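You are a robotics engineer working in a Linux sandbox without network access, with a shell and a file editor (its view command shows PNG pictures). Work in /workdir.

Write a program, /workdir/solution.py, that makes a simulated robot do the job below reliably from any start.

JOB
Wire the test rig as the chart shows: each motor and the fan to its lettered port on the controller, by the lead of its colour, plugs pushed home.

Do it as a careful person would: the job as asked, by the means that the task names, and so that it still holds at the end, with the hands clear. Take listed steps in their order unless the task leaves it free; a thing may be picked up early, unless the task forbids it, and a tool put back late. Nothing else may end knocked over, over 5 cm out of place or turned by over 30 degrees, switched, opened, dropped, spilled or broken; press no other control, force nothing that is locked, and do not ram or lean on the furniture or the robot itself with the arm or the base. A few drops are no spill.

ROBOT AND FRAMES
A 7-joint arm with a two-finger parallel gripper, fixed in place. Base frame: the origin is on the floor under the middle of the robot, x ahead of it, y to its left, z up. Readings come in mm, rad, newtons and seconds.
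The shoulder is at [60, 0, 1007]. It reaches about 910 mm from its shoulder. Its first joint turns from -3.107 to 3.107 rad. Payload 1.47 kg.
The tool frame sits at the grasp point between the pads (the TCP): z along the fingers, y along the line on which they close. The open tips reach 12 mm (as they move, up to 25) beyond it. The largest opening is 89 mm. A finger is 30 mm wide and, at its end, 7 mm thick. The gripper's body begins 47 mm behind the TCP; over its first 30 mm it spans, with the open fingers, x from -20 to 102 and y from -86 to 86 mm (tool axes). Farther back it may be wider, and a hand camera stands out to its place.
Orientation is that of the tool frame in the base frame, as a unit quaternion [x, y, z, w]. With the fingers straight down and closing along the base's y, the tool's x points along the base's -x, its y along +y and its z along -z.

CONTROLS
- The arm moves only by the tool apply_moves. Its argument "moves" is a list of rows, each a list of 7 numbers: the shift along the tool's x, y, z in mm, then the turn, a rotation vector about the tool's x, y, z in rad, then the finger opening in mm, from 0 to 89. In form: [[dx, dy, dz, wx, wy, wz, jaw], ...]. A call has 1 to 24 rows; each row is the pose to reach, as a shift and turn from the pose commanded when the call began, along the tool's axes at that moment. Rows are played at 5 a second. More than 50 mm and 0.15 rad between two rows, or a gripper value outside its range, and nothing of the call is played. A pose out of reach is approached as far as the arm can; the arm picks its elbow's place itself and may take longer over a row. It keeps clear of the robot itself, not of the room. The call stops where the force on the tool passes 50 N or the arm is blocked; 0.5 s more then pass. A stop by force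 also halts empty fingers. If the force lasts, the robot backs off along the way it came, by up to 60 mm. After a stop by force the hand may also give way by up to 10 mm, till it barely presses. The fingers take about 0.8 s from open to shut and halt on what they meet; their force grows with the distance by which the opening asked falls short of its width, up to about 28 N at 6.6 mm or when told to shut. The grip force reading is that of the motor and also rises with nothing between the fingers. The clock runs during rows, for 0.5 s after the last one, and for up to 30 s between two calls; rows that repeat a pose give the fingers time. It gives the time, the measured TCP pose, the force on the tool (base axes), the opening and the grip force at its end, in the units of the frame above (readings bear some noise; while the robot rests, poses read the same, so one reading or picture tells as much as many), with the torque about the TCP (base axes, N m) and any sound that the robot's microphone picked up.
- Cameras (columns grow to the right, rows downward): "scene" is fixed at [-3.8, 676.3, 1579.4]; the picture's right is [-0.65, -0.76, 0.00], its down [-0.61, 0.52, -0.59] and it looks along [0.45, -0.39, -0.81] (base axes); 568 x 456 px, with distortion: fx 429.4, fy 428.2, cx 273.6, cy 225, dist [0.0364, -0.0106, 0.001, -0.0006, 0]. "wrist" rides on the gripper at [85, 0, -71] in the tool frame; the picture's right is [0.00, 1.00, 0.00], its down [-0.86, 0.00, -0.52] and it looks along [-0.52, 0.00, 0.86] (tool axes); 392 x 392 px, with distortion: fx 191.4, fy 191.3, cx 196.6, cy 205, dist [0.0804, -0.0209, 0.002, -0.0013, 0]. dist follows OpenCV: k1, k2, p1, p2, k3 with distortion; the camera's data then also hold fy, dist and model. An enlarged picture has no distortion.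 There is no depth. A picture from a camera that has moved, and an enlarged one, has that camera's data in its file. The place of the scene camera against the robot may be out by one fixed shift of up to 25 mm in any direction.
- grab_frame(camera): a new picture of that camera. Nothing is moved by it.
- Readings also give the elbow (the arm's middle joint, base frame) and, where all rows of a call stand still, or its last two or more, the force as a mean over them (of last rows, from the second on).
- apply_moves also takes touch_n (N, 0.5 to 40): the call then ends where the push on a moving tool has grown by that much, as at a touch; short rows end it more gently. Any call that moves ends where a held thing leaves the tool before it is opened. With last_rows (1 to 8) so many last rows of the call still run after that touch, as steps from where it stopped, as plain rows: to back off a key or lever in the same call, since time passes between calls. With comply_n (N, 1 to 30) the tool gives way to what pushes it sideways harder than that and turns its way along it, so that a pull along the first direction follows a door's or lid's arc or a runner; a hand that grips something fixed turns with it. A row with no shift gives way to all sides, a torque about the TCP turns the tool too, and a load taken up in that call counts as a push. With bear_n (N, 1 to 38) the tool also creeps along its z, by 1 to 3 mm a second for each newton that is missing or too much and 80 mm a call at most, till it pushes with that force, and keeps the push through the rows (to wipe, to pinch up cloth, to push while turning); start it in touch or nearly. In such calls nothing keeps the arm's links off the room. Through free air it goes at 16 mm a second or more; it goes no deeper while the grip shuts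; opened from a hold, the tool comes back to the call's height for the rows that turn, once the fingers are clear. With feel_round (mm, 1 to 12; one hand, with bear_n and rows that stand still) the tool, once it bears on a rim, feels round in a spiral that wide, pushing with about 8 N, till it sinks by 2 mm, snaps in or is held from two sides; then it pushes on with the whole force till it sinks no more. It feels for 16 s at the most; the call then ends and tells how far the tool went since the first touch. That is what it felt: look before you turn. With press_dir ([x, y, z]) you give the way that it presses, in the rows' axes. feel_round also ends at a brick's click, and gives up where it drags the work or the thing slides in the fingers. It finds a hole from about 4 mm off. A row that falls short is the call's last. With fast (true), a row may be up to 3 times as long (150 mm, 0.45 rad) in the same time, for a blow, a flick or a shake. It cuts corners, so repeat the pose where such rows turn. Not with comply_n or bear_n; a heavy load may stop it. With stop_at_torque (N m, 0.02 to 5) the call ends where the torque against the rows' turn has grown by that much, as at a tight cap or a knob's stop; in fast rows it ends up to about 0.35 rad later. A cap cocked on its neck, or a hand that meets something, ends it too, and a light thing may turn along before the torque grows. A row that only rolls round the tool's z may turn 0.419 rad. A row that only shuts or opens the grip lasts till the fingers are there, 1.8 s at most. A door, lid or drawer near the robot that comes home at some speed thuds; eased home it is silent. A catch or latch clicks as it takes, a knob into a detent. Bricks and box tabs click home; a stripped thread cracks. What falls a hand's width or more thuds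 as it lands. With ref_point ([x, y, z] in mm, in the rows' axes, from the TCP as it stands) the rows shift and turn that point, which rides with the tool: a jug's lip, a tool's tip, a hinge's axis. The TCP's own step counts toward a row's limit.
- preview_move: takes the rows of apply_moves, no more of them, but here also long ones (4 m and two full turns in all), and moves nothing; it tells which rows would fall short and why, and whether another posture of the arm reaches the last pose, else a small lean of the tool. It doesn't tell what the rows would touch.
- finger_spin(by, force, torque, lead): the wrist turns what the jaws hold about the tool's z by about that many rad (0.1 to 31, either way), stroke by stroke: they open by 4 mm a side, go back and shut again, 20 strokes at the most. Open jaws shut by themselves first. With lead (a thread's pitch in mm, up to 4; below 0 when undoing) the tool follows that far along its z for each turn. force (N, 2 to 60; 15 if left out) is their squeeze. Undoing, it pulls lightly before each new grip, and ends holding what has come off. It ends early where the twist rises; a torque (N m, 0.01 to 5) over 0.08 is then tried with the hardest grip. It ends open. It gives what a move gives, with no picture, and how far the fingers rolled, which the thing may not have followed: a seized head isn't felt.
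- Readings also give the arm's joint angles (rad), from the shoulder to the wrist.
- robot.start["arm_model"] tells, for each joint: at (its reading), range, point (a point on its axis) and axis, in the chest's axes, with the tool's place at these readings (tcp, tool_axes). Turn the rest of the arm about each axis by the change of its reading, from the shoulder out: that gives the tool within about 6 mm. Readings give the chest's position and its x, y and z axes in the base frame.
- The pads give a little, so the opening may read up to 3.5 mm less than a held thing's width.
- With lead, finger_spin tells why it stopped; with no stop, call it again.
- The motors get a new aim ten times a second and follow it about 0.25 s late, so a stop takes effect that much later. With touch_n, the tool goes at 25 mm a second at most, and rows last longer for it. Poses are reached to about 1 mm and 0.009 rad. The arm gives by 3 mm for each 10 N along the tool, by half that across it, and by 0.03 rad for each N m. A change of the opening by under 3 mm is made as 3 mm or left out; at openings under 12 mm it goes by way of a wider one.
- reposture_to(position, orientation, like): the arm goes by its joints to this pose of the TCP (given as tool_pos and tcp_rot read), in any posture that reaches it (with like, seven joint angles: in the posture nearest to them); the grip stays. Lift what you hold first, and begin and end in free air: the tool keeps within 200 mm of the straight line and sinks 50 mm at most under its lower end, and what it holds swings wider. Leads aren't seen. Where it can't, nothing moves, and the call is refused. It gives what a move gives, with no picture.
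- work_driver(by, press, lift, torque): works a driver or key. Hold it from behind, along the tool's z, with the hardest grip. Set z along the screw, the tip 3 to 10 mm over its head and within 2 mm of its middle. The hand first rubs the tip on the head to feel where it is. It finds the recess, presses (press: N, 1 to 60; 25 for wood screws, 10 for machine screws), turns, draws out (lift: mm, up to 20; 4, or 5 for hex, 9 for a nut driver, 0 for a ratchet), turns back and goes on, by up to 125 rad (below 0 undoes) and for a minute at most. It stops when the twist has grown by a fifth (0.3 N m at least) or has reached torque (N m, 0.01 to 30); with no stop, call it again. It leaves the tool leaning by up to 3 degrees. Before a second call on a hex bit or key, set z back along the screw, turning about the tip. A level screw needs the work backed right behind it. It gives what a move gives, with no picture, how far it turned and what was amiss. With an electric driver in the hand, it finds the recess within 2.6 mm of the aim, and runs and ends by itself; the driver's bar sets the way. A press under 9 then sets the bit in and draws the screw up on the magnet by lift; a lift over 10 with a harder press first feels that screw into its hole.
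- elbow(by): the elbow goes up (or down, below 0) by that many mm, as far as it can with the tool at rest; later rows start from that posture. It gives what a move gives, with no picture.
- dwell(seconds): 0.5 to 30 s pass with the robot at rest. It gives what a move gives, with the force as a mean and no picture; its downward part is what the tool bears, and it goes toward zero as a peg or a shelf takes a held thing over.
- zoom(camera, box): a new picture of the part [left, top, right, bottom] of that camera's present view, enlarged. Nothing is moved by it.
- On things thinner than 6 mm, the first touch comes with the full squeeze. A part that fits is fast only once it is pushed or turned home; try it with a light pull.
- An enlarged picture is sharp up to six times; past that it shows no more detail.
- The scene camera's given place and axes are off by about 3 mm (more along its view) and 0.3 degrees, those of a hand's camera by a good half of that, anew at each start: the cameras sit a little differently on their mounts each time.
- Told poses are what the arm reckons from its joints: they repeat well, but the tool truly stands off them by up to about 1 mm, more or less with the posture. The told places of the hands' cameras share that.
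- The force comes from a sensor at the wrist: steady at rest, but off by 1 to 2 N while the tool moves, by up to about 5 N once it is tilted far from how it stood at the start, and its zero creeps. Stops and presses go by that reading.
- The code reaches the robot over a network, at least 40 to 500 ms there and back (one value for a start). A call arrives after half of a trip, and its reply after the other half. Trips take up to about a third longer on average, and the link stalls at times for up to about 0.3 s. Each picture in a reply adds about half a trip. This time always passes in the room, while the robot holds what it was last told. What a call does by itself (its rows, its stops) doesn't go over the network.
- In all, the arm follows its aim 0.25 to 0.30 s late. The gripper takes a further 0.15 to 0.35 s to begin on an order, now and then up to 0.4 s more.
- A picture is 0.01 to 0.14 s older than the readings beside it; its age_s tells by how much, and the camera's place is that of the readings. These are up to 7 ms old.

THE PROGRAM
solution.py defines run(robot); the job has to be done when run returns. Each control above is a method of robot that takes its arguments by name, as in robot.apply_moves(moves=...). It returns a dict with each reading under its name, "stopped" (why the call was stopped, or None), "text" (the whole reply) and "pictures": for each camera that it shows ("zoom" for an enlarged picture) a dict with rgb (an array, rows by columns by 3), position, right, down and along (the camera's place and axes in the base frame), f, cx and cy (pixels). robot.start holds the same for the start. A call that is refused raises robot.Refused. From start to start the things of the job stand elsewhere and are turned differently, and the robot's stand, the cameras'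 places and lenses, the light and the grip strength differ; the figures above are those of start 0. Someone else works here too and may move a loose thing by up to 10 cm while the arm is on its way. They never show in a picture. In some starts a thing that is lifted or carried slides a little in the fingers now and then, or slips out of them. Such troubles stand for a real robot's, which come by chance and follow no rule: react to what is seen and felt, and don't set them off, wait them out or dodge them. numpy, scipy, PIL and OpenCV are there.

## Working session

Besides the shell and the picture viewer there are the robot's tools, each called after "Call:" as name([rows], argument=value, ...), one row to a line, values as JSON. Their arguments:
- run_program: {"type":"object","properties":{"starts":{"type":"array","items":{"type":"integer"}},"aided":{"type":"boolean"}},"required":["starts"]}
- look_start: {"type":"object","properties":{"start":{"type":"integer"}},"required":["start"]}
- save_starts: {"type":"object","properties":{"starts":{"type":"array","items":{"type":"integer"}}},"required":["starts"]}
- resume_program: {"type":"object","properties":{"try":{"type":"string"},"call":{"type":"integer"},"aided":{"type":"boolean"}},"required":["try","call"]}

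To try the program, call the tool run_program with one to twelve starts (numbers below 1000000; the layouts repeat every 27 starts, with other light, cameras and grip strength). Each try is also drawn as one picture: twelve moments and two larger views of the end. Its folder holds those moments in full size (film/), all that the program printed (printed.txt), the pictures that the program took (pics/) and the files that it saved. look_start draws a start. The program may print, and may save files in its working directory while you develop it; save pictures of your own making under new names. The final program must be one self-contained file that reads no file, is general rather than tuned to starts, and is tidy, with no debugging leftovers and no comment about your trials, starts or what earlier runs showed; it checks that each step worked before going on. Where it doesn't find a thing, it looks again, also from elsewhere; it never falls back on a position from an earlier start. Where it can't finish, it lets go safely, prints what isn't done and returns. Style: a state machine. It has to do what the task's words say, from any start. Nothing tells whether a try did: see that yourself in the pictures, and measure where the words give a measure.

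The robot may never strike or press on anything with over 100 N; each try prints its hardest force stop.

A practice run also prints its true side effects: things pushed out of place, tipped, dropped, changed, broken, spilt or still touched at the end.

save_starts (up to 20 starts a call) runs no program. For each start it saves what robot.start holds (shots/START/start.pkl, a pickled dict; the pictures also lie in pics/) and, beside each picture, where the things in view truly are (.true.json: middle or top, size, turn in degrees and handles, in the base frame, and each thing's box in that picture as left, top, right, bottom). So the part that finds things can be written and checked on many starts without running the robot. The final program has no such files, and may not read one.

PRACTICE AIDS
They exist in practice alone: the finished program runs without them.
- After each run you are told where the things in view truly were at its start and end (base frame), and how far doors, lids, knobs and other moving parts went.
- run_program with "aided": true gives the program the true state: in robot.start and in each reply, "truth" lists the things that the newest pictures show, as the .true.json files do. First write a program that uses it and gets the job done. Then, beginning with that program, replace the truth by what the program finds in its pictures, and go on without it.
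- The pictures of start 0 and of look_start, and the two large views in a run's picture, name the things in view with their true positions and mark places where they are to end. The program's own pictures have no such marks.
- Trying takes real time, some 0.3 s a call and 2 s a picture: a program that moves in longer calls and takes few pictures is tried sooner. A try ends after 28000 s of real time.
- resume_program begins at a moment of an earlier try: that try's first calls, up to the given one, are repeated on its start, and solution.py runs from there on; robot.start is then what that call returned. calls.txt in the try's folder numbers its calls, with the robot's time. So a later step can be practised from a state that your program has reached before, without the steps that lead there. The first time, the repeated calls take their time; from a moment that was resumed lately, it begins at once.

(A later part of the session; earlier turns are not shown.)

```bash
cd /workdir && cat runs/043_start99/log.txt | sed 's/  */ /g; s/stopped in row 4: //; s/; the commanded.*//; s/ M \[[^]]*\]//; s/tcp \[[^]]*\]//' | grep -v '^pre\|^back' | cut -c1-150
```

```text
--- off (0, 0.5)
in t 757.3  nose [ 1.4 -7.7 0. ] rot [-0.2 0.4 0.1] F [-2.2 -6.6 2.2] 
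feel t 763.8  nose [ 0.6 0.2 -0.3] rot [-3.1 0.9 -0.2] F [-0.5 -1.9 0.3] SNAP it sank and bears again, or is held from two sides
--- off (1, -1)
in t 768.5  nose [ 1.9 -7.9 -0.6] rot [-0.2 -0.1 0.1] F [-1.7 -7.8 3.4] 
feel t 772.0  nose [ 0.2 0.2 -0.7] rot [-2.1 -0.4 0.1] F [ 2.7 6. -3. ] SNAP it sank and bears again, or is held from two sides
--- off (2, 0.5)
in t 776.7  nose [ 2. -8. -0.7] rot [-0.5 0.3 -0.2] F [-1.7 -3.6 2.5] 
feel t 783.7  nose [ 0.5 0.1 -0.9] rot [-4.5 0.4 -0.6] F [-0.3 -2.4 0. ] SNAP it sank and bears again, or is held from two sides
--- off (1.5, 2)
in t 788.5  nose [ 1.6 -7.8 -0.5] rot [-0.6 0. 0.2] F [-1.7 -6.5 0.9] 
step t 789.7  nose [ 1.5 -7.5 -0.5] rot [-0.8 0.2 -0. ] F [ -3.5 -11.9 2.3] 
step t 790.8  nose [ 0.9 -7. -0.6] rot [-1. 0.3 -0. ] F [ -4.8 -15.5 3.5] 
feel t 799.9  nose [ 0.6 -3.6 -0.4] rot [ 0.2 -2. -2.5] F [ 0.3 -1.1 -0.3] it sank and bears again, or is held from two sides
level t 801.0  nose [ 0.7 -3.9 -0.4] rot [ 0.2 -0.1 -0.2] F [-0.8 -3. 0.8] 
step t 802.0  nose [ 0.6 -3.9 -0.5] rot [-0. 0.2 -0.1] F [-3. -7.4 2.7] 
step t 803.2  nose [ 0.8 -3.7 -0.5] rot [-0.4 0.2 -0.1] F [ -4.2 -12.3 4.5] 
step t 804.3  nose [ 0.6 -3.7 -0.7] rot [-0.6 0.2 -0.2] F [ -3.9 -14.3 4. ] 
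step t 805.5  nose [ 0.6 0.6 -0.4] rot [-0.5 0.1 -0.4] F [ -1.5 -10.3 1.1] SNAP 
--- off (0, -2)
in t 810.4  nose [ 1.6 -8.4 -3.4] rot [-0.3 -0.2 -0.2] F [-1.3 -8.3 1.8] 
feel t 817.1  nose [ 0.1 0.5 -0.6] rot [-2.8 1.2 -0.1] F [-0.5 -1.3 0.1] SNAP it sank and bears again, or is held from two sides
--- off (-2.5, -2)
in t 821.9  nose [-0.9 -7.6 -1.8] rot [-0.4 0.1 -0.1] F [-1.9 -7.9 3. ] 
step t 823.0  nose [-0.8 -7.4 -1.8] rot [-0.6 0.1 -0.2] F [ -2.5 -11. 4.1] 
step t 824.3  nose [ 0.4 -4.3 -0.6] rot [-0.7 0.1 -0.1] F [ -0.2 -10. 4.2] 
step t 825.3  nose [ 0.4 -3.4 -0.9] rot [-0.9 0.2 -0. ] F [ -2. -13.1 4.5] 
step t 826.4  nose [ 0.4 -3.1 -0.9] rot [-1.2 0.2 -0.1] F [ -1.8 -14.7 3.3] 
step t 827.5  nose [ 0.3 0.6 -0.9] rot [-1.2 0.1 -0.2] F [ 0.3 -10.9 1.3] SNAP 
--- off (1, 0)
in t 832.6  nose [ 1.6 -7.5 -1. ] rot [-0.6 0. 0.2] F [-3. -9. 3.6] 
step t 833.7  nose [ 1.5 -7.3 -1.1] rot [-0.9 0.2 -0. ] F [ -4.3 -12.5 3.4] 
feel t 838.2  nose [ 0.5 0.9 -0.9] rot [-2.1 -1.6 -0.6] F [-0.1 -1.4 -0.4] SNAP it sank and bears again, or is held from two sides
--- off (0.5, -1)
in t 842.9  nose [ 1.1 -6.8 -0.8] rot [-0.2 -0.2 -0.2] F [-2. -6.2 2.5] 
step t 844.0  nose [ 1.2 -6.7 -0.8] rot [-0.5 -0.2 -0.4] F [ -2.8 -10. 4.1] 
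step t 845.1  nose [ 1. -6.5 -0.9] rot [-0.8 -0. -0.4] F [ -3.8 -13.5 4.1] 
feel t 854.3  nose [ 0.7 -2.3 -1. ] rot [-0.4 -2.3 -2.4] F [ 0.2 -1.3 -0.6] it sank and bears again, or is held from two sides
level t 855.4  nose [ 0.6 -2.1 -0.8] rot [ 0.1 -0.2 -0. ] F [-0.4 -0.8 0.8] 
step t 856.5  nose [ 0.6 -2.1 -0.8] rot [-0.1 -0.1 -0. ] F [-1.3 -4.2 2. ] 
step t 857.8  nose [ 0.6 -2. -0.8] rot [-0.4 0.1 -0. ] F [-2.7 -8.4 3.3] 
step t 858.9  nose [ 0.7 0.2 -0.8] rot [-0.5 -0.1 -0.1] F [-2.2 -8.4 1.5] SNAP 
--- off (2, -1.5)
in t 863.9  nose [ 2. -7.8 -1.1] rot [-0.1 -0.1 -0. ] F [-3.2 -8.5 3.9] 
feel t 870.7  nose [ 0.4 0.9 -1.1] rot [-3.9 -1.7 -0.8] F [-0.2 -2.7 -0.7] SNAP it sank and bears again, or is held from two sides
--- off (0, 2.5)
in t 875.6  nose [ 1.1 -6.4 -0.6] rot [-0.5 0.1 -0.1] F [ 1. -2.7 -1.9] 
step t 876.7  nose [ 0.9 -6.3 -0.6] rot [-0.7 0.2 -0.1] F [-1.6 -8.8 1. ] 
step t 877.7  nose [ 0.7 -6.1 -0.7] rot [-1. 0.2 -0.1] F [ -3.2 -13. 2.7] 
step t 878.9  nose [ 0.5 -3.8 -0.6] rot [-1.2 0.2 -0.1] F [ -1.7 -11.7 0.7] 
step t 879.9  nose [ 0.7 -3.1 -0.6] rot [-1.3 0.3 -0.2] F [ -2.9 -15.2 2. ] 
step t 881.1  nose [ 0.6 0.9 -0.6] rot [-1.2 0.2 -0.2] F [ -1.8 -12.8 1. ] SNAP 
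```

```bash
cd /workdir; ls; wc -l src/*.py; cat dev/build.sh; cat src/10_core.py
```

```text
dev
pics
runs
shots
solution.py
src
start0
v
  211 src/10_core.py
  151 src/20_rig.py
  159 src/30_plug.py
  133 src/35_map.py
  216 src/40_arm.py
  114 src/50_grasp.py
  750 src/60_job.py
 1734 total
#!/bin/bash
cd /workdir; cat src/*.py > solution.py
for f in "$@"; do echo >> solution.py; cat $f >> solution.py; done
python3 -c "import ast;ast.parse(open('/workdir/solution.py').read())"
"""Wire the test rig: each motor and the fan to its lettered port, by the lead of its colour.

Lengths are in mm, angles in rad, forces in N. A pose is a 4x4 matrix.
Rig axes: x to the right as seen from the front, y into the rig, z up; the origin is on the
bench under the middle of the controller's front.
Plug axes: x toward the nose, y across the wide side, z up; the origin is the body's middle.
"""
import contextlib
import functools
import itertools
from dataclasses import dataclass, field

import cv2
import numpy as np
from scipy import linalg, ndimage, optimize, stats
from scipy.spatial.transform import Rotation

# Log chroma (red/green, blue/green) of each colour against that of the bench.
CHROMA = {"red": (0.84, 0.21), "green": (-0.9, -0.22), "blue": (-0.55, 0.76),
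          "yellow": (0.06, -0.88), "white": (-0.11, 0.25)}
LEAD_LENGTH = {"red": 513, "green": 358, "blue": 358, "yellow": 513, "white": 563}

BENCH_Z = 740.0
SOCKET_HEIGHT = 40.0
PORT_XS = (-80.0, -40.0, 0.0, 40.0, 80.0)
DEVICE_XS = (-275.0, -190.0, 190.0, 275.0, 365.0)
CONTROLLER = (-108, 108, 0, 70, 0, 73)
GAP_X = 134.0
BENCH = (-560, 640, -200, 380)
UP = np.array([0.0, 0.0, 1.0])

TIP = 24.5
WIDE_OPEN = 89.0
SAFE_HEIGHT, SWING_HEIGHT = 130.0, 240.0
FRONT_LANE, BACK_LANE = -100.0, 135.0
WRIST_LENGTH, WRIST_OFFSET = 247.0, 76.0
MIN_STRETCH, MAX_STRETCH, MAX_TWIST = 152.0, 642.0, 2.9


class Setback(Exception):
    """A step did not work; the hand has to be brought to safety before going on."""


# The ways in which a fit can fail on a picture that does not show what it should.
MISFITS = (ArithmeticError, LookupError, ValueError, cv2.error)


# ---------------------------------------------------------------- geometry

def make_pose(rotation=np.eye(3), position=(0, 0, 0)):
    pose = np.eye(4)
    pose[:3, :3], pose[:3, 3] = rotation, position
    return pose


def turn(vector):
    return Rotation.from_rotvec(vector).as_matrix()


def rotvec(rotation):
    return Rotation.from_matrix(rotation).as_rotvec()


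def inverse(pose):
    return make_pose(pose[:3, :3].T, -pose[:3, :3].T @ pose[:3, 3])


def apply(pose, points):
    return np.asarray(points, float) @ pose[:3, :3].T + pose[:3, 3]


def shifted(pose, shift):
    return make_pose(pose[:3, :3], pose[:3, 3] + shift)


def unit(vector):
    vector = np.asarray(vector, float)
    return vector / np.maximum(np.linalg.norm(vector, axis=-1, keepdims=True), 1e-9)


def wrap(angle):
    return (angle + np.pi) % (2 * np.pi) - np.pi


def bearing(vector):
    return float(np.arctan2(vector[1], vector[0]))


def level(angle):
    return np.array([np.cos(angle), np.sin(angle), 0.0])


def corners(box):
    return np.array(list(itertools.product(box[0:2], box[2:4], box[4:6])), float)


def box_distance(points, boxes):
    """Signed distance of each point from the nearest of the boxes (x0, x1, y0, y1, z0, z1)."""
    boxes = np.asarray(boxes, float)
    points = np.asarray(points, float)[..., None, :]
    gap = np.maximum(boxes[:, 0::2] - points, points - boxes[:, 1::2])
    outside = np.linalg.norm(np.maximum(gap, 0), axis=-1)
    return (outside + np.minimum(gap.max(-1), 0)).min(-1)


def device_boxes(x, fan=False):
    """Base, socket housing and body of a motor or of the fan."""
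    boxes = [(x - 29, x + 29, -1, 66, 0, 20), (x - 14, x + 14, 0, 12, 20, 52)]
    if fan:
        return boxes + [(x - 27, x + 27, 12, 48, 20, 80)]
    return boxes + [(x - 21, x + 21, 12, 54, 20, 62), (x - 8, x + 8, 25, 41, 62, 86)]


def rig_boxes():
    boxes = [CONTROLLER, (-130, 130, 24, 46, 0, 5)]
    for x in DEVICE_XS:
        boxes += device_boxes(x, fan=x == DEVICE_XS[-1])
    return boxes


# ---------------------------------------------------------------- pictures

class View:
    """A picture with the camera that took it."""

    def __init__(self, picture):
        self.rgb = np.asarray(picture["rgb"], np.float32)
        axes = np.column_stack([picture[key] for key in ("right", "down", "along")])
        self.pose = make_pose(Rotation.from_matrix(axes).as_matrix(), picture["position"])
        self.focal = np.array([picture["f"], picture.get("fy", picture["f"])], float)
        self.centre = np.array([picture["cx"], picture["cy"]], float)
        dist = picture.get("dist")
        self.dist = np.zeros(5) if dist is None else np.asarray(dist, float)
        self.shape = self.rgb.shape[:2]
        self.hidden = np.zeros(self.shape, bool)

    @property
    def origin(self):
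        return self.pose[:3, 3]

    def project(self, points):
        local = (np.asarray(points, float) - self.origin) @ self.pose[:3, :3]
        flat = local[..., :2] / np.maximum(local[..., 2:], 1.0)
        if self.dist.any():
            k1, k2, p1, p2, k3 = self.dist
            x, y = flat[..., 0], flat[..., 1]
            r2 = np.minimum(x * x + y * y, 2.5)
            gain = 1 + r2 * (k1 + r2 * (k2 + r2 * k3))
            flat = np.stack([x * gain + 2 * p1 * x * y + p2 * (r2 + 2 * x * x),
                             y * gain + p1 * (r2 + 2 * y * y) + 2 * p2 * x * y], -1)
        return flat * self.focal + self.centre

    def inside(self, pixels, margin=0):
        limit = np.array(self.shape[::-1]) - 1 - margin
        return np.all((pixels >= margin) & (pixels <= limit), -1)

    def outline(self, points):
        """Mask of the convex hull of the points."""
        mask = np.zeros(self.shape, np.uint8)
        pixels = np.clip(self.project(points), -4000, 4000)
        cv2.fillConvexPoly(mask, cv2.convexHull(np.round(pixels * 16).astype(np.int32)), 1, shift=4)
        return mask.astype(bool)

    def outline_boxes(self, pose, boxes):
        return np.any([self.outline(apply(pose, corners(box))) for box in boxes], 0)

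    def rectify(self, frame, xs, ys, shadow=False):
        """Colours on the xy plane of a frame (rows follow ys), and where they were in sight."""
        grid = np.stack([*np.meshgrid(xs, ys), np.zeros((len(ys), len(xs)))], -1)
        pixels = self.project(apply(frame, grid)).astype(np.float32)
        colours = cv2.remap(self.rgb, pixels, None, cv2.INTER_LINEAR, borderMode=cv2.BORDER_REPLICATE)
        hidden = cv2.remap((self.hidden | shadow).astype(np.uint8), pixels, None, cv2.INTER_NEAREST)
        return colours, self.inside(pixels) & (hidden == 0)


def log_colour(rgb):
    """Log chroma (red/green, blue/green) and log brightness."""
    logs = np.log(np.asarray(rgb, np.float32) + 8)
    red, green, blue = logs[..., 0], logs[..., 1], logs[..., 2]
    return np.stack([red - green, blue - green, (red + green + blue) / 3], -1)


def bench_colour(rgb):
    """Log colour of the wooden bench: the middle of the brighter tan pixels."""
    logs = log_colour(rgb).reshape(-1, 3)
    tan = logs[(abs(logs[:, 0] - 0.17) < 0.15) & (abs(logs[:, 1] + 0.38) < 0.18)]
    if len(tan) < 50:
        return np.median(logs, 0)
    return np.median(tan[tan[:, 2] >= np.percentile(tan[:, 2], 40)], 0)


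def disc(radius):
    return cv2.getStructuringElement(cv2.MORPH_ELLIPSE, (2 * radius + 1,) * 2)


def ramp(value, low, high):
    return np.clip((value - low) / (high - low), 0, 1)


def tint(colour, name):
    """How far log colours, taken against the bench, look like the named one (0 to 1)."""
    if name == "black":
        return ramp(colour[..., 2], -0.55, -0.9) * ramp(np.linalg.norm(colour[..., :2], axis=-1), 0.6, 0.45)
    hue = np.array(CHROMA[name])
    share = colour[..., :2] @ hue / (hue @ hue)
    stray = abs(colour[..., :2] @ [hue[1], -hue[0]]) / (hue @ hue)
    if name == "white":
        return (ramp(share, 0.3, 0.6) * ramp(share, 2.0, 1.6) * ramp(stray, 0.75, 0.5)
                * ramp(colour[..., 2], -0.45, -0.2))
    lowest = 0.55 if name == "blue" else 0.3
    return ramp(share, lowest, lowest + 0.2) * ramp(stray / np.maximum(share, 0.3), 0.55, 0.35)
```

```bash
cd /workdir; cat src/40_arm.py; cat src/50_grasp.py
```

```text
# ---------------------------------------------------------------- the arm

def tool_rotation(heading, pitch=0.0, roll=0.0):
    """Fingers down with the camera toward the heading, then tipped forward and rolled."""
    ahead = level(heading)
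    upright = np.column_stack([ahead, np.cross(-UP, ahead), -UP])
    return turn(ahead * roll) @ upright @ turn([0, pitch, 0])


def leaning_rotation(heading, lean):
    """Fingers down with the camera toward the heading, then tipped along a level vector."""
    return turn(np.cross(-UP, lean)) @ tool_rotation(heading)


def heading_and_lean(rotation):
    axis = np.cross(-UP, rotation[:, 2])
    angle = np.arctan2(np.linalg.norm(axis), -rotation[2, 2])
    swing = unit(axis) * angle
    return bearing(turn(-swing) @ rotation[:, 0]), np.cross(swing, -UP)


def finger_boxes(opening):
    """The fingers and their links in tool axes."""
    half = opening / 2
    tip = TIP - 12.5 * ramp(opening, 30, 89) ** 2
    boxes = []
    for inner, outer, length, top, bottom in ((0, 7, 16, -14, 0), (5, 14, 8, -20, -7.5), (0, 18, 14, -46, -38)):
        for side in (-1, 1):
            span = sorted((side * (half + inner), side * (half + outer)))
            boxes.append((-length, length, *span, top, tip + bottom))
    return boxes


class Arm:
    """The robot's controls, with the commanded tool pose kept in step."""

    def __init__(self, robot):
        self.robot = robot
        self.shoulder = np.add(robot.start["chest position"], robot.start["arm_model"]["point"][1])
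        self.popped = False
        self.note(robot.start)
        self.pose = self.measured
        self.jaw = WIDE_OPEN
        self.lens = View(robot.start["pictures"]["wrist"])
        self.mounts = [inverse(self.measured) @ self.lens.pose]
        self.lens_error = np.zeros(3)

    def note(self, reply):
        self.reply = reply
        self.measured = make_pose(Rotation.from_quat(reply["tcp_rot"]).as_matrix(), reply["tool_pos"])
        self.force = np.array(reply["ft_force"], float)
        self.width = reply["gripper_width"]
        self.popped |= "pop" in reply["text"]
        return reply

    @property
    def mount(self):
        """Pose of the wrist camera in tool axes, as a mean over all readings."""
        mean = np.mean(self.mounts, 0)
        return make_pose(Rotation.from_matrix(mean[:3, :3]).as_matrix(), mean[:3, 3] - self.lens_error)

    def azimuth(self, point):
        return bearing(point - self.shoulder)

    def strain(self, pose):
        """Shoulder-to-wrist distance at a tool pose, and the turn of the last joint."""
        along = pose[:3, 2]
        back = self.shoulder - (pose[:3, 3] - WRIST_LENGTH * along)
        across = back - (back @ along) * along
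        stretch = np.hypot(back @ along, np.linalg.norm(across) - WRIST_OFFSET)
        return stretch, np.arctan2(across @ pose[:3, 1], -across @ pose[:3, 0])

    def excess(self, pose, spare=0.0):
        """How far a pose is out of reach."""
        stretch, twist = self.strain(pose)
        return max(0, MIN_STRETCH + spare - stretch, stretch - MAX_STRETCH + spare, 200 * (abs(twist) - MAX_TWIST))

    def reaches(self, pose, spare=0.0):
        return self.excess(pose, spare) == 0

    def stance(self, position, heading):
        """The most upright pose that reaches the position, or else the one that comes nearest."""
        outward = level(self.azimuth(position))
        poses = (make_pose(leaning_rotation(heading, outward * np.radians(lean)), position)
                 for lean in sorted(range(-30, 73, 3), key=abs))
        return min(poses, key=lambda pose: self.excess(pose, 15))

    def path(self, waypoints, step, split=1):
        """Poses through the waypoints, split to a row; the hand never turns through the last joint's stop."""
        poses = [self.pose]
        for end in waypoints:
            states = []
            for pose in (poses[-1], end):
                heading, lean = heading_and_lean(pose[:3, :3])
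                azimuth = self.azimuth(pose[:3, 3])
                states.append(np.r_[pose[:3, 3], lean, azimuth + wrap(heading - azimuth)])
            change = states[1] - states[0]
            if np.linalg.norm(rotvec(poses[-1][:3, :3].T @ end[:3, :3])) < 0.3:
                change[6] = wrap(change[6])
            rows = max(np.linalg.norm(change[:3]) / step, (np.linalg.norm(change[3:6]) + abs(change[6])) / 0.12)
            for state in np.linspace(states[0], states[0] + change, int(np.ceil(rows * split - 1e-6)) + 1)[1:]:
                poses.append(make_pose(leaning_rotation(state[6], state[3:6]), state[:3]))
        return poses

    def play(self, poses, touch=None):
        """Play the poses as the rows of one call; tells whether the touch came."""
        steps = [inverse(self.pose) @ pose for pose in poses]
        rows = [[*map(float, step[:3, 3]), *map(float, rotvec(step[:3, :3])), float(self.jaw)] for step in steps]
        reply = self.note(self.robot.apply_moves(moves=rows, **({} if touch is None else {"touch_n": touch})))
        if not reply["stopped"] and "out of reach" not in reply["text"]:
            self.pose = poses[-1]
            return False
        self.pose = self.measured
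        if touch is None or "as much as was asked" not in reply["text"]:
            raise Setback(reply["stopped"] or "a pose was out of reach")
        return True

    def move(self, *waypoints, step=45.0, jaw=None, touch=None):
        """Go through the waypoints. With touch, tells whether something was met on the way."""
        if jaw is not None:
            self.jaw = jaw
        poses = self.path(waypoints, step)[1:] or [self.pose]
        return any(self.play(poses[first:first + 24], touch) for first in range(0, len(poses), 24))

    def glide(self, *waypoints):
        """Go through the waypoints so smoothly that a hanging lead does not swing."""
        poses = self.path(waypoints, 45.0, 50)
        times = np.arange(1, 25) / 24
        shares = times - np.sin(2 * np.pi * times) / (2 * np.pi)
        legs = int(np.ceil(len(poses) / 600))
        for leg in range(legs):
            self.play([poses[round((leg + share) / legs * (len(poses) - 1))] for share in shares])

    def shift(self, vector, **options):
        return self.move(shifted(self.pose, vector), **options)

    def raised(self, pose, height):
        """The pose lifted to a height over the bench, leaning more where it has to."""
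        lifted = shifted(pose, UP * max(0, BENCH_Z + height - pose[2, 3]))
        return lifted if self.reaches(lifted) else self.stance(lifted[:3, 3], heading_and_lean(pose[:3, :3])[0])

    def travel(self, pose, **options):
        """Go to the pose by way of a safe height."""
        height = max(SAFE_HEIGHT, self.pose[2, 3] - BENCH_Z, pose[2, 3] - BENCH_Z)
        self.move(self.raised(self.pose, SAFE_HEIGHT), self.raised(pose, min(height, 250)), pose, **options)

    def rise(self, height):
        """Go up to a height over the bench, or as far as the arm will go."""
        if self.pose[2, 3] < BENCH_Z + height - 5:
            with contextlib.suppress(Setback):
                self.move(self.raised(self.pose, height))

    def swing(self, pose):
        """Take the empty hand to a high pose by the joints, which brings them back from near their stops."""
        self.rise(SWING_HEIGHT)
        like = [self.azimuth(pose[:3, 3]), 0.0, 0.0, 1.8, 0.0, 1.3, float(self.strain(pose)[1])]
        try:
            self.note(self.robot.reposture_to(
                position=pose[:3, 3].tolist(), like=like,
                orientation=Rotation.from_matrix(pose[:3, :3]).as_quat().tolist()))
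        except self.robot.Refused:
            self.travel(pose)
        self.pose = self.measured
        if self.reply["stopped"]:
            raise Setback(self.reply["stopped"])

    def feel_in(self, direction):
        """Press along the direction, feeling round for a hole."""
        self.note(self.robot.apply_moves(moves=[[0.0] * 6 + [self.jaw]] * 4, bear_n=18, feel_round=4,
                                         press_dir=(direction @ self.pose[:3, :3]).tolist()))
        self.pose = self.measured

    def picture(self, reply, name):
        view = View(reply["pictures"][name])
        self.mounts.append(inverse(self.measured) @ view.pose)
        view.pose = shifted(view.pose, -self.measured[:3, :3] @ self.lens_error)
        self.pose = view.pose @ inverse(self.mount)
        padded = [np.add(box, (-3, 3, -2, 3, 0, 3)) for box in finger_boxes(self.width)]
        view.hidden = view.outline_boxes(self.pose, padded + [(-30, 36, -70, 70, -80, -38)])
        return view

    def glance(self):
        """The wrist camera's whole picture."""
        return self.picture(self.robot.grab_frame(camera="wrist"), "wrist")

    def look(self, points):
        """An enlarged wrist picture that shows all the points."""
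        self.lens.pose = self.pose @ self.mount
        size = np.array(self.lens.shape[::-1])
        pixels = self.lens.project(points)
        span = int(np.clip(np.ptp(pixels, axis=0).max() / 2, size.min() / 12 + 1, size.min() / 2))
        middle = (pixels.min(0) + pixels.max(0)) / 2
        column, row = np.clip(middle, span, size - span).astype(int).tolist()
        box = [column - span, row - span, column + span, row + span]
        return self.picture(self.robot.zoom(camera="wrist", box=box), "zoom")

    def viewpoint(self, points, eye):
        """The easiest tool pose that shows the points, past the fingers, from near the eye."""
        mount = self.mount
        azimuth = self.azimuth(eye)
        now = wrap(heading_and_lean(self.pose[:3, :3])[0] - self.azimuth(self.pose[:3, 3]))
        stances = np.radians(list(itertools.product(range(-150, 151, 15), range(-16, 41, 4), range(-12, 13, 12))))
        effort = abs(stances - (now, 0, 0)) @ (0.1, 0.3, 1.0) + abs(stances[:, 0]) * 0.05
        rotations = [tool_rotation(azimuth + turned, *tilts) for turned, *tilts in stances[np.argsort(effort)]]
        for pull, rise in ((0, 0), (0, 40), (40, 0), (-40, 0), (40, 40), (80, 0), (-40, 60), (80, 60), (130, 0),
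                           (130, 60), (-80, 100), (190, 0), (190, 60), (260, 30)):
            origin = eye - pull * level(azimuth) + rise * UP
            for rotation in rotations:
                right, down, along = ((points - origin) @ rotation @ mount[:3, :3]).T
                pose = make_pose(rotation, origin - rotation @ mount[:3, 3])
                if (np.all((down > -1.02 * along) & (down < 0.12 * along) & (abs(right) < 0.98 * along))
                        and pose[2, 3] > BENCH_Z + SAFE_HEIGHT and self.reaches(pose, 20)):
                    return pose
        raise Setback("no place to look from")


# ---------------------------------------------------------------- choosing grasps

@dataclass
class Grasp:
    """A tool pose to close the fingers at. A firm grasp is good enough to push a plug home."""
    pose: np.ndarray
    opening: float
    firm: bool
    cost: float

    def above(self, height):
        """The pose on the way in: along the fingers for the last 20 mm, straight down before that."""
        return shifted(self.pose, -min(height, 20) * self.pose[:3, 2] + max(height - 20, 0) * UP)


@functools.lru_cache(maxsize=None)
def hand_points(opening):
    """Points over the underside and flanks of the hand and its camera, in tool axes."""
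    half = opening / 2
    outlines = (
        (16, ((half, TIP), (half + 7, TIP), (half + 7, -14))),
        (8, ((half + 14, 17), (half + 14, -14), (half + 19, -21))),
        (7, ((half + 19, -21), (half + 31, -31), (half + 44, -35), (half + 53, -42), (50, -70))),
        (26, ((0, -46), (51, -46))), (32, ((51, -46), (51, -100))), (38, ((51, -100), (45, -260))))
    points = []
    for length, outline in outlines:
        for start, end in zip(outline, outline[1:]):
            for y, z in np.linspace(start, end, int(np.hypot(*np.subtract(end, start)) / 5) + 2):
                points += [(x, side * y, z) for x in np.linspace(-length, length, 5) for side in (-1, 1)]
    for x, z in ((-56, -80), (-38, -80), (50, -106), (76, -76), (96, -63), (104, -75), (111, -88)):
        points += [(x, y, z) for y in (-22, -11, 0, 11, 22)]
    return np.array(points)


def clearance(plan, pose, points, margin=3):
    """Least height of the points over the obstacles within the margin of them."""
    local = apply(inverse(plan.rig) @ pose, points)
    nearby = local[:, None] + np.array([(1, 0, 0), (-1, 0, 0), (0, 1, 0), (0, -1, 0)]) * margin
    heights = plan.sample(plan.heights, nearby).max(1)
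    return np.min(local[:, 2] - heights, where=heights > 0, initial=100)


def pinch_pose(centre, heading, pitch, roll, opening, front, floor):
    """Tool pose around a thing, its pads ending front mm ahead of the centre and just over the floor."""
    rotation = tool_rotation(heading, pitch, roll)
    tips = corners((-16, 16, -opening / 2 - 7, opening / 2 + 7, TIP, TIP)) @ rotation.T
    ahead = level(heading)
    conditions = np.array([rotation[:, 1], ahead, UP])
    values = (0, front - (tips @ ahead).max(), floor + 0.5 - centre[2] - tips[:, 2].min())
    return make_pose(rotation, centre + np.linalg.solve(conditions, values))


def on_side(plug):
    return abs(plug[2, 1]) > 1.7 * abs(plug[2, 2])


def half_height(plug):
    return abs(plug[2, 1:3]) @ (9, 6)


def askew(plug):
    """The roll of a plug that a twist in its lead holds up on one edge; nought if it lies on a face or a flank."""
    roll = wrap(2 * np.arctan2(plug[2, 1], plug[2, 2]) + np.pi * on_side(plug)) / 2
    return roll * (abs(roll) > 0.15)


def plug_grasp(arm, plan, plug, clutter, lean):
    """The best grasp on a plug that lies at this pose, or None.

    clutter is the layer of the other leads; lean is the least pitch, in degrees, that serves at the socket."""
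    centre, heading, slope = plug[:3, 3], bearing(plug[:3, 0]), np.arcsin(plug[2, 0])
    floor, skew = max(BENCH_Z, centre[2] - half_height(plug) - 1.5), np.clip(askew(plug), -0.52, 0.52)
    top = np.pad(patch((-12, 12, -7, 7)), ((0, 0), (0, 1)))
    covered = plan.sample(clutter, apply(inverse(plan.rig) @ plug, top)).mean()
    bodies = cv2.morphologyEx(clutter, cv2.MORPH_OPEN, disc(4))
    choices = []
    for opening, backward, pitch, roll, lift in itertools.product(
            (28.0, 24.0), (False, True), (4, 8, 12, 16, 20, 28, 36, -5, -14, -22),
            (0, 5, -5, 10, -10, 14, -14, 18, -18), (0, 4)):
        firm = not (backward or lift or on_side(plug)) and lean <= pitch <= max(lean, 12) and abs(roll) < 6
        cost = 0.1 * abs(pitch - lean) + 0.3 * abs(roll) + 6 * (not firm) + (opening < 28) + lift / 2 + 40 * covered
        if not (lift and abs(roll) > 5):
            choices.append((cost, firm, opening, backward, np.radians(pitch), np.radians(roll), lift))
    best = None
    for cost, firm, opening, backward, pitch, roll, lift in sorted(choices):
        if best and best.cost <= cost:
            break
        tilt = pitch + (-slope if backward else slope)
        front = 32 * np.cos(tilt) - 7 if pitch > 0.3 else 7.5
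        roll += -skew if backward else skew
        pose = pinch_pose(centre, heading + np.pi * backward, tilt, roll, opening, front, floor + lift)
        shallow = max(0, apply(inverse(pose), centre)[2] - 25.5)
        grasp = Grasp(pose, opening, firm, cost + 2 * shallow * bool(skew))
        if abs(roll) > 0.6 or not (arm.reaches(pose) and arm.reaches(grasp.above(90))):
            continue
        if min(clearance(plan, stage, hand_points(opening)) for stage in (pose, grasp.above(20))) < 3:
            continue
        tips = patch((-18, 18, 9.5, opening / 2 + 10), (-18, 18, -opening / 2 - 10, -9.5))
        tips = apply(inverse(plan.rig) @ pose, np.column_stack([tips, np.full(len(tips), TIP)]))
        for layer, height in ((clutter, 6), (bodies, 13)):
            grasp.cost += 80 * np.mean(plan.sample(layer, tips) * (tips[:, 2] < height))
        best = grasp if best is None or grasp.cost < best.cost else best
    return best


def hanging(rotation, length):
    """For a plug held at this rotation: the way to the tip of the plug that hangs from it, and where that one faces."""
    tail = -rotation[:, 0]
    bend = np.arccos(-tail[2])
    facing = turn(unit(np.cross(tail, -UP)) * bend) @ rotation[:, 2]
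    share = bend / (np.pi / 2)
    return 55 * share ** 1.3 * level(bearing(tail)) - (length + 21 - 38 * share ** 2) * UP, facing
```

```bash
cd /workdir; sed -n 1,400p src/60_job.py
```

```text
# ---------------------------------------------------------------- the job

TILES = [(x - 190, x + 190, y - 135, y + 135)
         for x, y in ((380, -90), (20, -90), (-340, -90), (-340, 180), (20, 180), (380, 180))]
FACES = ((-315, -150), (-110, 110), (150, 400))
MAX_ROUNDS, MAX_DRAGS, MAX_RESEATS, MAX_SETBACKS = 30, 3, 6, 60


@dataclass
class Lead:
    """A lead: its sockets from left to right, its loose plugs as last seen, and where picks and landings were tried."""
    colour: str
    sockets: list
    lean: int = 4
    plugs: list = field(default_factory=list)
    misses: list = field(default_factory=list)
    landings: list = field(default_factory=list)
    rounds: int = 0
    rolls: int = 0
    drags: int = 0
    caught: bool = False

    @property
    def empty(self):
        return [socket for socket in self.sockets if not socket.filled]

    @property
    def length(self):
        return LEAD_LENGTH[self.colour]

    @property
    def parts(self):
        return plug_parts(self.colour, self.sockets[0].square)


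class Job:
    """The state machine. Each state is a method that returns the next state."""

    def __init__(self, robot):
        self.robot, self.arm = robot, Arm(robot)
        self.rig = self.plan = None
        self.leads = []
        self.searches = self.setbacks = 0
        self.lead = None        # the lead in work
        self.plug = None        # pose of the plug to pick
        self.held = None        # pose of the plug in the fingers, in tool axes
        self.socket = None      # where that plug is to go
        self.anchor = None      # where the lead's other end is, if that is known
        self.errand = None      # the state that follows the pick
        self.chart = None       # the chart's foot as it stood, if a lead runs up to it
        self.astray = False     # whether the chart may have been dragged from there

    @property
    def waiting(self):
        return [lead for lead in self.leads if lead.empty and lead.rounds < MAX_ROUNDS]

    def local(self, point):
        return apply(inverse(self.rig), point)

    def heading(self, angle):
        return bearing(self.rig[:3, 0]) + angle

    # ------------------------------------------------------------ states: getting to know the bench

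    def find_rig(self):
        """Find the rig in the scene picture, or by looking round, and confirm it from above."""
        arm = self.arm
        self.searches += 1
        if self.searches > 8:
            return self.finish
        if self.searches == 1:
            view = View(self.robot.grab_frame(camera="scene")["pictures"]["scene"])
        else:
            azimuth = (0, 0.8, -0.8, 0.4, -0.4, 1.3, -1.3)[self.searches - 2]
            arm.swing(make_pose(tool_rotation(azimuth, 0.5), arm.shoulder + 400 * level(azimuth) + 200 * UP))
            view = arm.glance()
        rough, _ = find_rig(view)
        arm.swing(arm.viewpoint(apply(rough, corners((-320, 400, -10, 80, 0, 0))), apply(rough, [40, 20, 500])))
        self.rig, score = find_rig(arm.glance())
        return self.calibrate if score > 0.75 else self.find_rig

    def calibrate(self):
        """Find where the wrist camera truly sits, from the fingers as seen against the bench."""
        arm = self.arm
        for x in (100, 200, 0):
            arm.travel(arm.stance(apply(self.rig, [x, FRONT_LANE, 150]), self.heading(0)), jaw=30.0)
            view = arm.look(apply(arm.pose, corners((0, 16, -27, 27, 5, 30))))
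            outline = Outline(view, finger_parts(arm.width))
            fingers, match = outline.refine(outline.search(arm.pose, 5, [np.zeros(3)]), (3, 3, 3, 1e-4, 1e-4, 1e-4))
            if match > 0.45:
                arm.lens_error += apply(inverse(arm.pose), fingers[:3, 3])
                break
        return self.read_rig

    def read_rig(self):
        """Find the sockets, pair them by their letters, and fix the place of each from close by."""
        arm, views = self.arm, []
        for left, right in FACES:
            points = apply(self.rig, corners((left, right, 0, 0, -5, 80)))
            arm.travel(arm.viewpoint(points, apply(self.rig, [(left + right) / 2, -130, 230 + 10 * self.searches])))
            views.append(arm.look(points))
        self.rig, sockets = read_rig(self.rig, views)
        sockets.sort(key=lambda socket: self.local(socket.place)[0])
        self.go_home()
        for socket in sockets:
            self.sight_socket(socket)
        self.rig = aligned(self.rig, sockets)
        self.leads = [Lead(colour, [socket for socket in sockets if socket.colour == colour]) for colour in CHROMA]
        for lead in self.leads:
            lead.lean = max(map(self.least_lean, lead.sockets))
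        self.plan = Plan(self.rig, sockets)
        return self.survey

    def survey(self):
        for tile in TILES:
            self.refresh(tile)
        for lead in self.leads:
            lead.plugs = self.plan.plugs(lead.colour)[:len(lead.empty)]
        return self.choose

    # ------------------------------------------------------------ states: wiring

    def choose(self):
        """Settle which plug is next, where it goes, and whether its lead has to be freed or laid out anew."""
        if self.astray:
            return self.push_back
        if self.arm.popped or not self.waiting:
            return self.check
        lead = self.lead = min(self.waiting, key=self.rank)
        lead.rounds += 1
        self.locate()
        grasps = [self.grasp_on(plug) for plug in lead.plugs]
        snags = self.plan.snags(lead.colour)
        if len(snags) and lead.caught and lead.drags >= MAX_DRAGS:
            lead.rounds = MAX_ROUNDS
            return self.choose
        if len(snags) and not lead.drags:
            self.chart = self.plan.chart_foot(snags.mean(0))
        options = []
        for index, (plug, grasp) in enumerate(zip(lead.plugs, grasps)):
            if grasp is None:
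                continue
            near = self.local(plug[:3, 3])
            if len(lead.empty) == 1:
                seated = next(socket for socket in lead.sockets if socket.filled)
                errand = self.unhook if near[1] > -40 else self.insert
                options.append((grasp.cost, plug, lead.empty[0], seated.place, errand))
            elif len(snags) and lead.drags < MAX_DRAGS:
                way = np.linalg.norm(snags - near, axis=1).min()
                errand = self.tug if lead.caught else self.draw_clear
                options.append((grasp.cost + way / 15, plug, lead.sockets[0], None, errand))
            elif len(lead.plugs) == 1:
                options.append((grasp.cost, plug, lead.sockets[0], None, self.hoist))
            else:
                anchor, other = lead.plugs[1 - index][:3, 3], grasps[1 - index]
                far = self.local(anchor)
                socket = lead.sockets[int(near[0] > far[0])]
                slack = lead.length - np.sign(near[0] - far[0]) * (self.local(socket.place)[0] - far[0])
                awkward = slack > 0 and (other is None or other.cost > 6)
                if awkward or max(near[1], far[1]) > 0 or slack > 220 or lead.rolls > 1:
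                    options.append((grasp.cost + 6, plug, socket, anchor, self.hoist))
                else:
                    options.append((grasp.cost + max(slack - 100, 0) / 30, plug, socket, anchor, self.insert))
        if not options:
            return self.unplug if len(lead.empty) == 1 else self.rake
        _, self.plug, self.socket, self.anchor, self.errand = min(options, key=lambda option: option[0])
        return self.pick

    def pick(self):
        """Come down on the plug, looking again on the way, and take it; start afresh if it lies otherwise than seen."""
        arm, lead = self.arm, self.lead
        grasp = self.grasp_on(self.plug)
        lead.misses.append(self.plug[:3, 3])
        self.go_home()
        arm.travel(grasp.above(90), jaw=grasp.opening)
        self.plan.fresh[:] = False
        plug = self.sight_plug(self.plug, 8)
        rolled = abs(plug[2, 1]) > 0.5
        if rolled and lead.rolls > 3 and len(lead.empty) == 1:
            return self.unplug
        self.hover(plug, 35)
        plug = self.sight_plug(plug, 3)
        for last in (False, True):
            grasp = self.hover(plug, 17)
            self.descend(grasp, 4 if grasp.firm and plug[2, 3] < BENCH_Z + 8 else 1.5)
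            expected, plug = plug, self.sight_plug(plug, 3)
            if last or abs(plug - expected)[2, :3].max() < 0.19:
                break
            arm.move(grasp.above(20))
        self.close_on(plug)
        arm.move(grasp.above(20), grasp.above(60))
        self.sight_held()
        lead.misses.pop()
        lead.rolls += rolled
        stubborn = on_side(self.held) and lead.rolls > 2 and len(lead.empty) == 1
        return self.straighten if stubborn else self.errand

    def draw_clear(self):
        """Draw the lead out from under the edge of a large thing: keep the plug low and set it down in the open."""
        arm, plug = self.arm, self.arm.pose @ self.held
        _, depth, height = self.local(plug[:3, 3])
        self.lead.drags += 1
        for lane, run in itertools.product((105, 120, 135, 150) if depth > 35 else (FRONT_LANE,), (60, 20, -20)):
            shift = run * level(bearing(plug[:3, 0])) + (lane - depth) * self.rig[:3, 1] + (6 - height) * UP
            pose = shifted(arm.pose, shift)
            if arm.reaches(pose, 10) and clearance(self.plan, pose, hand_points(28.0)) > 8:
                arm.move(shifted(pose, 18 * UP), step=15)
                self.set_down(pose)
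                self.astray = self.chart is not None
                return self.choose
        return self.hoist

    def tug(self):
        """Free a lead that is caught in the chart's corner: draw it through the gap beside the controller,
        where the rig holds the chart back."""
        arm, corner = self.arm, self.chart[0]
        side, heading = np.sign(corner[0]), heading_and_lean(arm.pose[:3, :3])[0]
        free = np.linalg.norm(self.local(arm.pose[:3, 3]) - corner)
        way = [(GAP_X, 100, 108), (GAP_X, -45, 108), (GAP_X + 25, -90, 88), (GAP_X + 40 + free, -130, 88)]
        poses = [arm.stance(apply(self.rig, (side * x, y, z)), heading) for x, y, z in way]
        self.lead.drags += 1
        self.astray = True
        if arm.move(arm.raised(arm.pose, 108), *poses, touch=35):
            arm.shift(30 * unit(poses[0][:3, 3] - arm.pose[:3, 3]))
        return self.put_down

    def push_back(self):
        """Return the chart to its place if a lead has dragged it along: push on its face, then on its side."""
        arm, (home, line) = self.arm, self.chart
        self.astray = False
        tile = (home[0] - 210, home[0] + 210, 10, 315)
        points = apply(self.rig, corners((*tile, 0, 0)))
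        for _ in range(4):
            arm.travel(arm.viewpoint(points, apply(self.rig, [home[0], -30, 450])), jaw=0.0)
            self.plan.fresh[:] = False
            self.plan.paint(arm.look(points), tile)
            corner, along = self.plan.chart_foot(home) or self.chart
            back, behind = (np.cross(UP, way) * np.sign(way[0]) for way in (along, line))
            short = (home - corner - 45 * along) @ behind
            if short > 20:
                start, stroke = corner + 45 * along + 25 * back, back * (32 + short / (back @ behind))
            elif (home - corner) @ line > 25:
                start, stroke = corner - 35 * along + 82 * back, line * (28 + (home - corner) @ line)
            else:
                break
            self.lead.caught = True
            stroke = self.rig[:3, :3] @ stroke
            pose = pinch_pose(apply(self.rig, start), self.heading(bearing(back)), 0.55, 0, 0, 0, BENCH_Z + 90)
            arm.travel(shifted(pose, -50 * pose[:3, 2]))
            if not arm.move(pose, touch=4):
                arm.shift(stroke, touch=12)
            arm.shift(-15 * unit(stroke) - 80 * pose[:3, 2])
        self.plan.fresh[:] = False
        return self.choose

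    def unhook(self):
        """Carry the plug high and to the front, in case its lead lies over a device."""
        arm = self.arm
        place = apply(self.rig, [self.local(self.socket.place)[0], FRONT_LANE - 20, 220])
        arm.travel(arm.stance(place, heading_and_lean(arm.pose[:3, :3])[0]))
        return self.insert

    def hoist(self):
        """Lift the whole lead clear of the bench and the rig by the held plug."""
        arm = self.arm
        heading = heading_and_lean(arm.pose[:3, :3])[0]
        far = self.local(arm.pose[:3, 3] if self.anchor is None else self.anchor)
        behind = self.anchor is None or max(far[1], self.local(arm.pose[:3, 3])[1]) > -15
        height = self.lead.length + (110 if behind else 60)
        near = np.array([self.local(arm.shoulder)[0], BACK_LANE if far[1] > 35 else FRONT_LANE, height])
        aims = np.linspace([far[0], near[1], height], near, 12)
        tops = (arm.stance(apply(self.rig, aim), heading) for aim in aims[1:])
        top = min(tops, key=lambda pose: arm.excess(pose, 15))
        start = arm.raised(arm.pose, SAFE_HEIGHT)
        stages = [arm.stance(point, heading) for point in np.linspace(start[:3, 3], top[:3, 3], 6)[1:]]
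        arm.move(start, *stages[:3], step=35)
        arm.glide(*stages[3:])
        return self.lay

    def lay(self):
        """Land the hanging plug on a clear spot, flat and with the lead untwisted.

        It comes down so slowly that the bench stops its swing at the lowest point. Pushing it onto the
        bench would kink the lead, so it stays higher if it is not clear how the upper plug is held."""
        arm, lead = self.arm, self.lead
        spots = [(cost + 2 * sum(np.linalg.norm(spot[:3, 3] - old) < 60 for old in lead.landings), spot, socket, side)
                 for socket, side in zip(lead.sockets, (1, -1)) for cost, spot in self.spots(socket.place, side, 55)]
        _, spot, self.socket, side = min(spots, key=lambda option: option[0])
        lead.landings.append(spot[:3, 3])
        self.anchor = spot[:3, 3]
        arm.glide(arm.raised(self.landing(spot, 18), arm.pose[2, 3] - BENCH_Z))
        try:
            self.sight_held()
            height = 18
        except Setback:
            height = 55
        arm.glide(self.landing(spot, height))
        arm.shift(-26 * UP, step=0.3)
        arm.shift(-70 * (spot[:3, 0] + UP), step=10)
        lead.plugs, lead.rolls = [spot], 0
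        return self.pay_out

    def pay_out(self):
        """Lay the lead along the front of the rig, its tail turned so that the slack falls away from the devices."""
        arm, side = self.arm, 1 if self.socket is self.lead.sockets[0] else -1
        end = apply(self.rig, [self.local(self.socket.place)[0] - 20 * side, FRONT_LANE - 20, SAFE_HEIGHT])
        heading = heading_and_lean(arm.pose[:3, :3])[0]
        turned = wrap(self.heading(np.pi / 2 + 0.6 * side) - bearing(tool_rotation(heading) @ self.held[:3, 0]))
        points = np.linspace(arm.pose[:3, 3], end, 5)[1:] + np.outer((20, 30, 20, 0), UP)
        arm.move(*map(arm.stance, points, heading + turned * np.array([0.3, 0.6, 1, 1])), step=25)
        return self.insert

    def insert(self):
        """Line the plug up with its socket and push it home, aiming a little higher or lower after a miss."""
        go = self.arm.travel
        for aim in (0.5, 2.5, -1.5):
            if not self.insertable():
                break
            go(shifted(self.entry(40), 30 * UP))
            go = self.arm.move
            self.sight_held()
            if self.insertable() and self.push(aim):
                return self.release
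        return self.put_down

    def release(self):
        """Let go of the plug in its socket, and see that it is home."""
        arm = self.arm
        arm.move(arm.measured)
        arm.move(jaw=26.0)
        self.held = None
        arm.shift(70 * UP)
        return self.confirm(self.socket)

    def put_down(self):
        """Set the held plug on a clear spot close by, to take it again in a better grip."""
        pose = self.resting_place()
        if on_side(self.held):
            self.lead.misses.append(apply(pose, self.held[:3, 3]))
        self.arm.travel(shifted(pose, 18 * UP))
        self.set_down(pose)
        return self.choose

    def straighten(self):
        """Take out a kink that keeps the plug on its side: flex the lead under a light pull on the seated end."""
        arm, start = self.arm, self.arm.pose
        for side in (-1, 1) if self.socket is self.lead.sockets[0] else (1, -1):
            poses, way = self.flexing(side)
            if all(arm.reaches(shifted(pose, 42 * way), 10) for pose in poses):
                for pose in poses:
                    arm.move(pose, step=25)
                    arm.shift(42 * way, step=2, touch=4)
                    arm.move(pose)
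                arm.move(start, step=25)
                break
        return self.put_down

    def unplug(self):
        """Draw a plug out again, to seat it anew or to fetch a far end that cannot be gripped."""
        arm, lead = self.arm, self.lead
        socket = self.socket = min((socket for socket in lead.sockets if socket.filled), key=lambda socket: socket.home)
        self.go_home()
        plug = self.sight_seated(socket)
        if plug is None:
            socket.filled = socket.home = False
            return self.choose
        grasp = Grasp(pinch_pose(plug[:3, 3], self.heading(np.pi / 2), 0.1, 0, 26, 7.5, plug[2, 3] - 7), 26.0, True, 0)
        arm.move(grasp.above(70), grasp.above(17), jaw=grasp.opening)
        if arm.move(grasp.pose, touch=5):
            raise Setback("the fingers met something")
        self.plan.fresh[:] = False
        self.close_on(plug)
        errand = self.hoist if socket.home else self.insert
        socket.filled = socket.home = False
        ends = [other.place for other in lead.sockets if other.filled] + [other[:3, 3] for other in lead.plugs]
        self.anchor = ends[0] if ends else None
        popped = arm.popped
        arm.shift(-18 * self.rig[:3, 1], step=3)
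        arm.popped = popped
        arm.shift(30 * UP - 22 * self.rig[:3, 1])
        self.sight_held()
        return errand

    def rake(self):
        """Draw the cable toward the open bench with shut fingers, until a plug can be gripped."""
        arm, plan = self.arm, self.plan
        rows, columns = np.nonzero(ndimage.binary_erosion(plan.cable(self.lead.colour))[::3, ::3])
        points = np.column_stack([plan.xs[3 * columns], plan.ys[3 * rows], np.zeros(len(rows))])
        ends = np.array([self.local(plug[:3, 3]) for plug in self.lead.plugs] or [(0, 0, 0)])
        behind = np.linalg.norm(points[:, None] - ends, axis=-1).min(1)
        plan.fresh[:] = False
        for point in points[np.argsort(abs(behind - 55) + 1000 * (behind < 40))][:150]:
            stroke = np.clip((BACK_LANE - 15 if point[1] > 35 else FRONT_LANE) - point[1], -110, 110)
            way = self.rig[:3, 1] * np.sign(stroke)
            for pitch, turned in itertools.product(np.radians((0, 10, 20, 30, 40)), (0, np.pi / 2, -np.pi / 2)):
                pose = pinch_pose(apply(self.rig, point), self.heading(np.pi / 2 + turned), pitch, 0, 0, 0, BENCH_Z)
                tips = apply(pose, corners((-16, 16, -7, 7, TIP, TIP)))
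                offset = apply(self.rig, point) - tips.mean(0)
```

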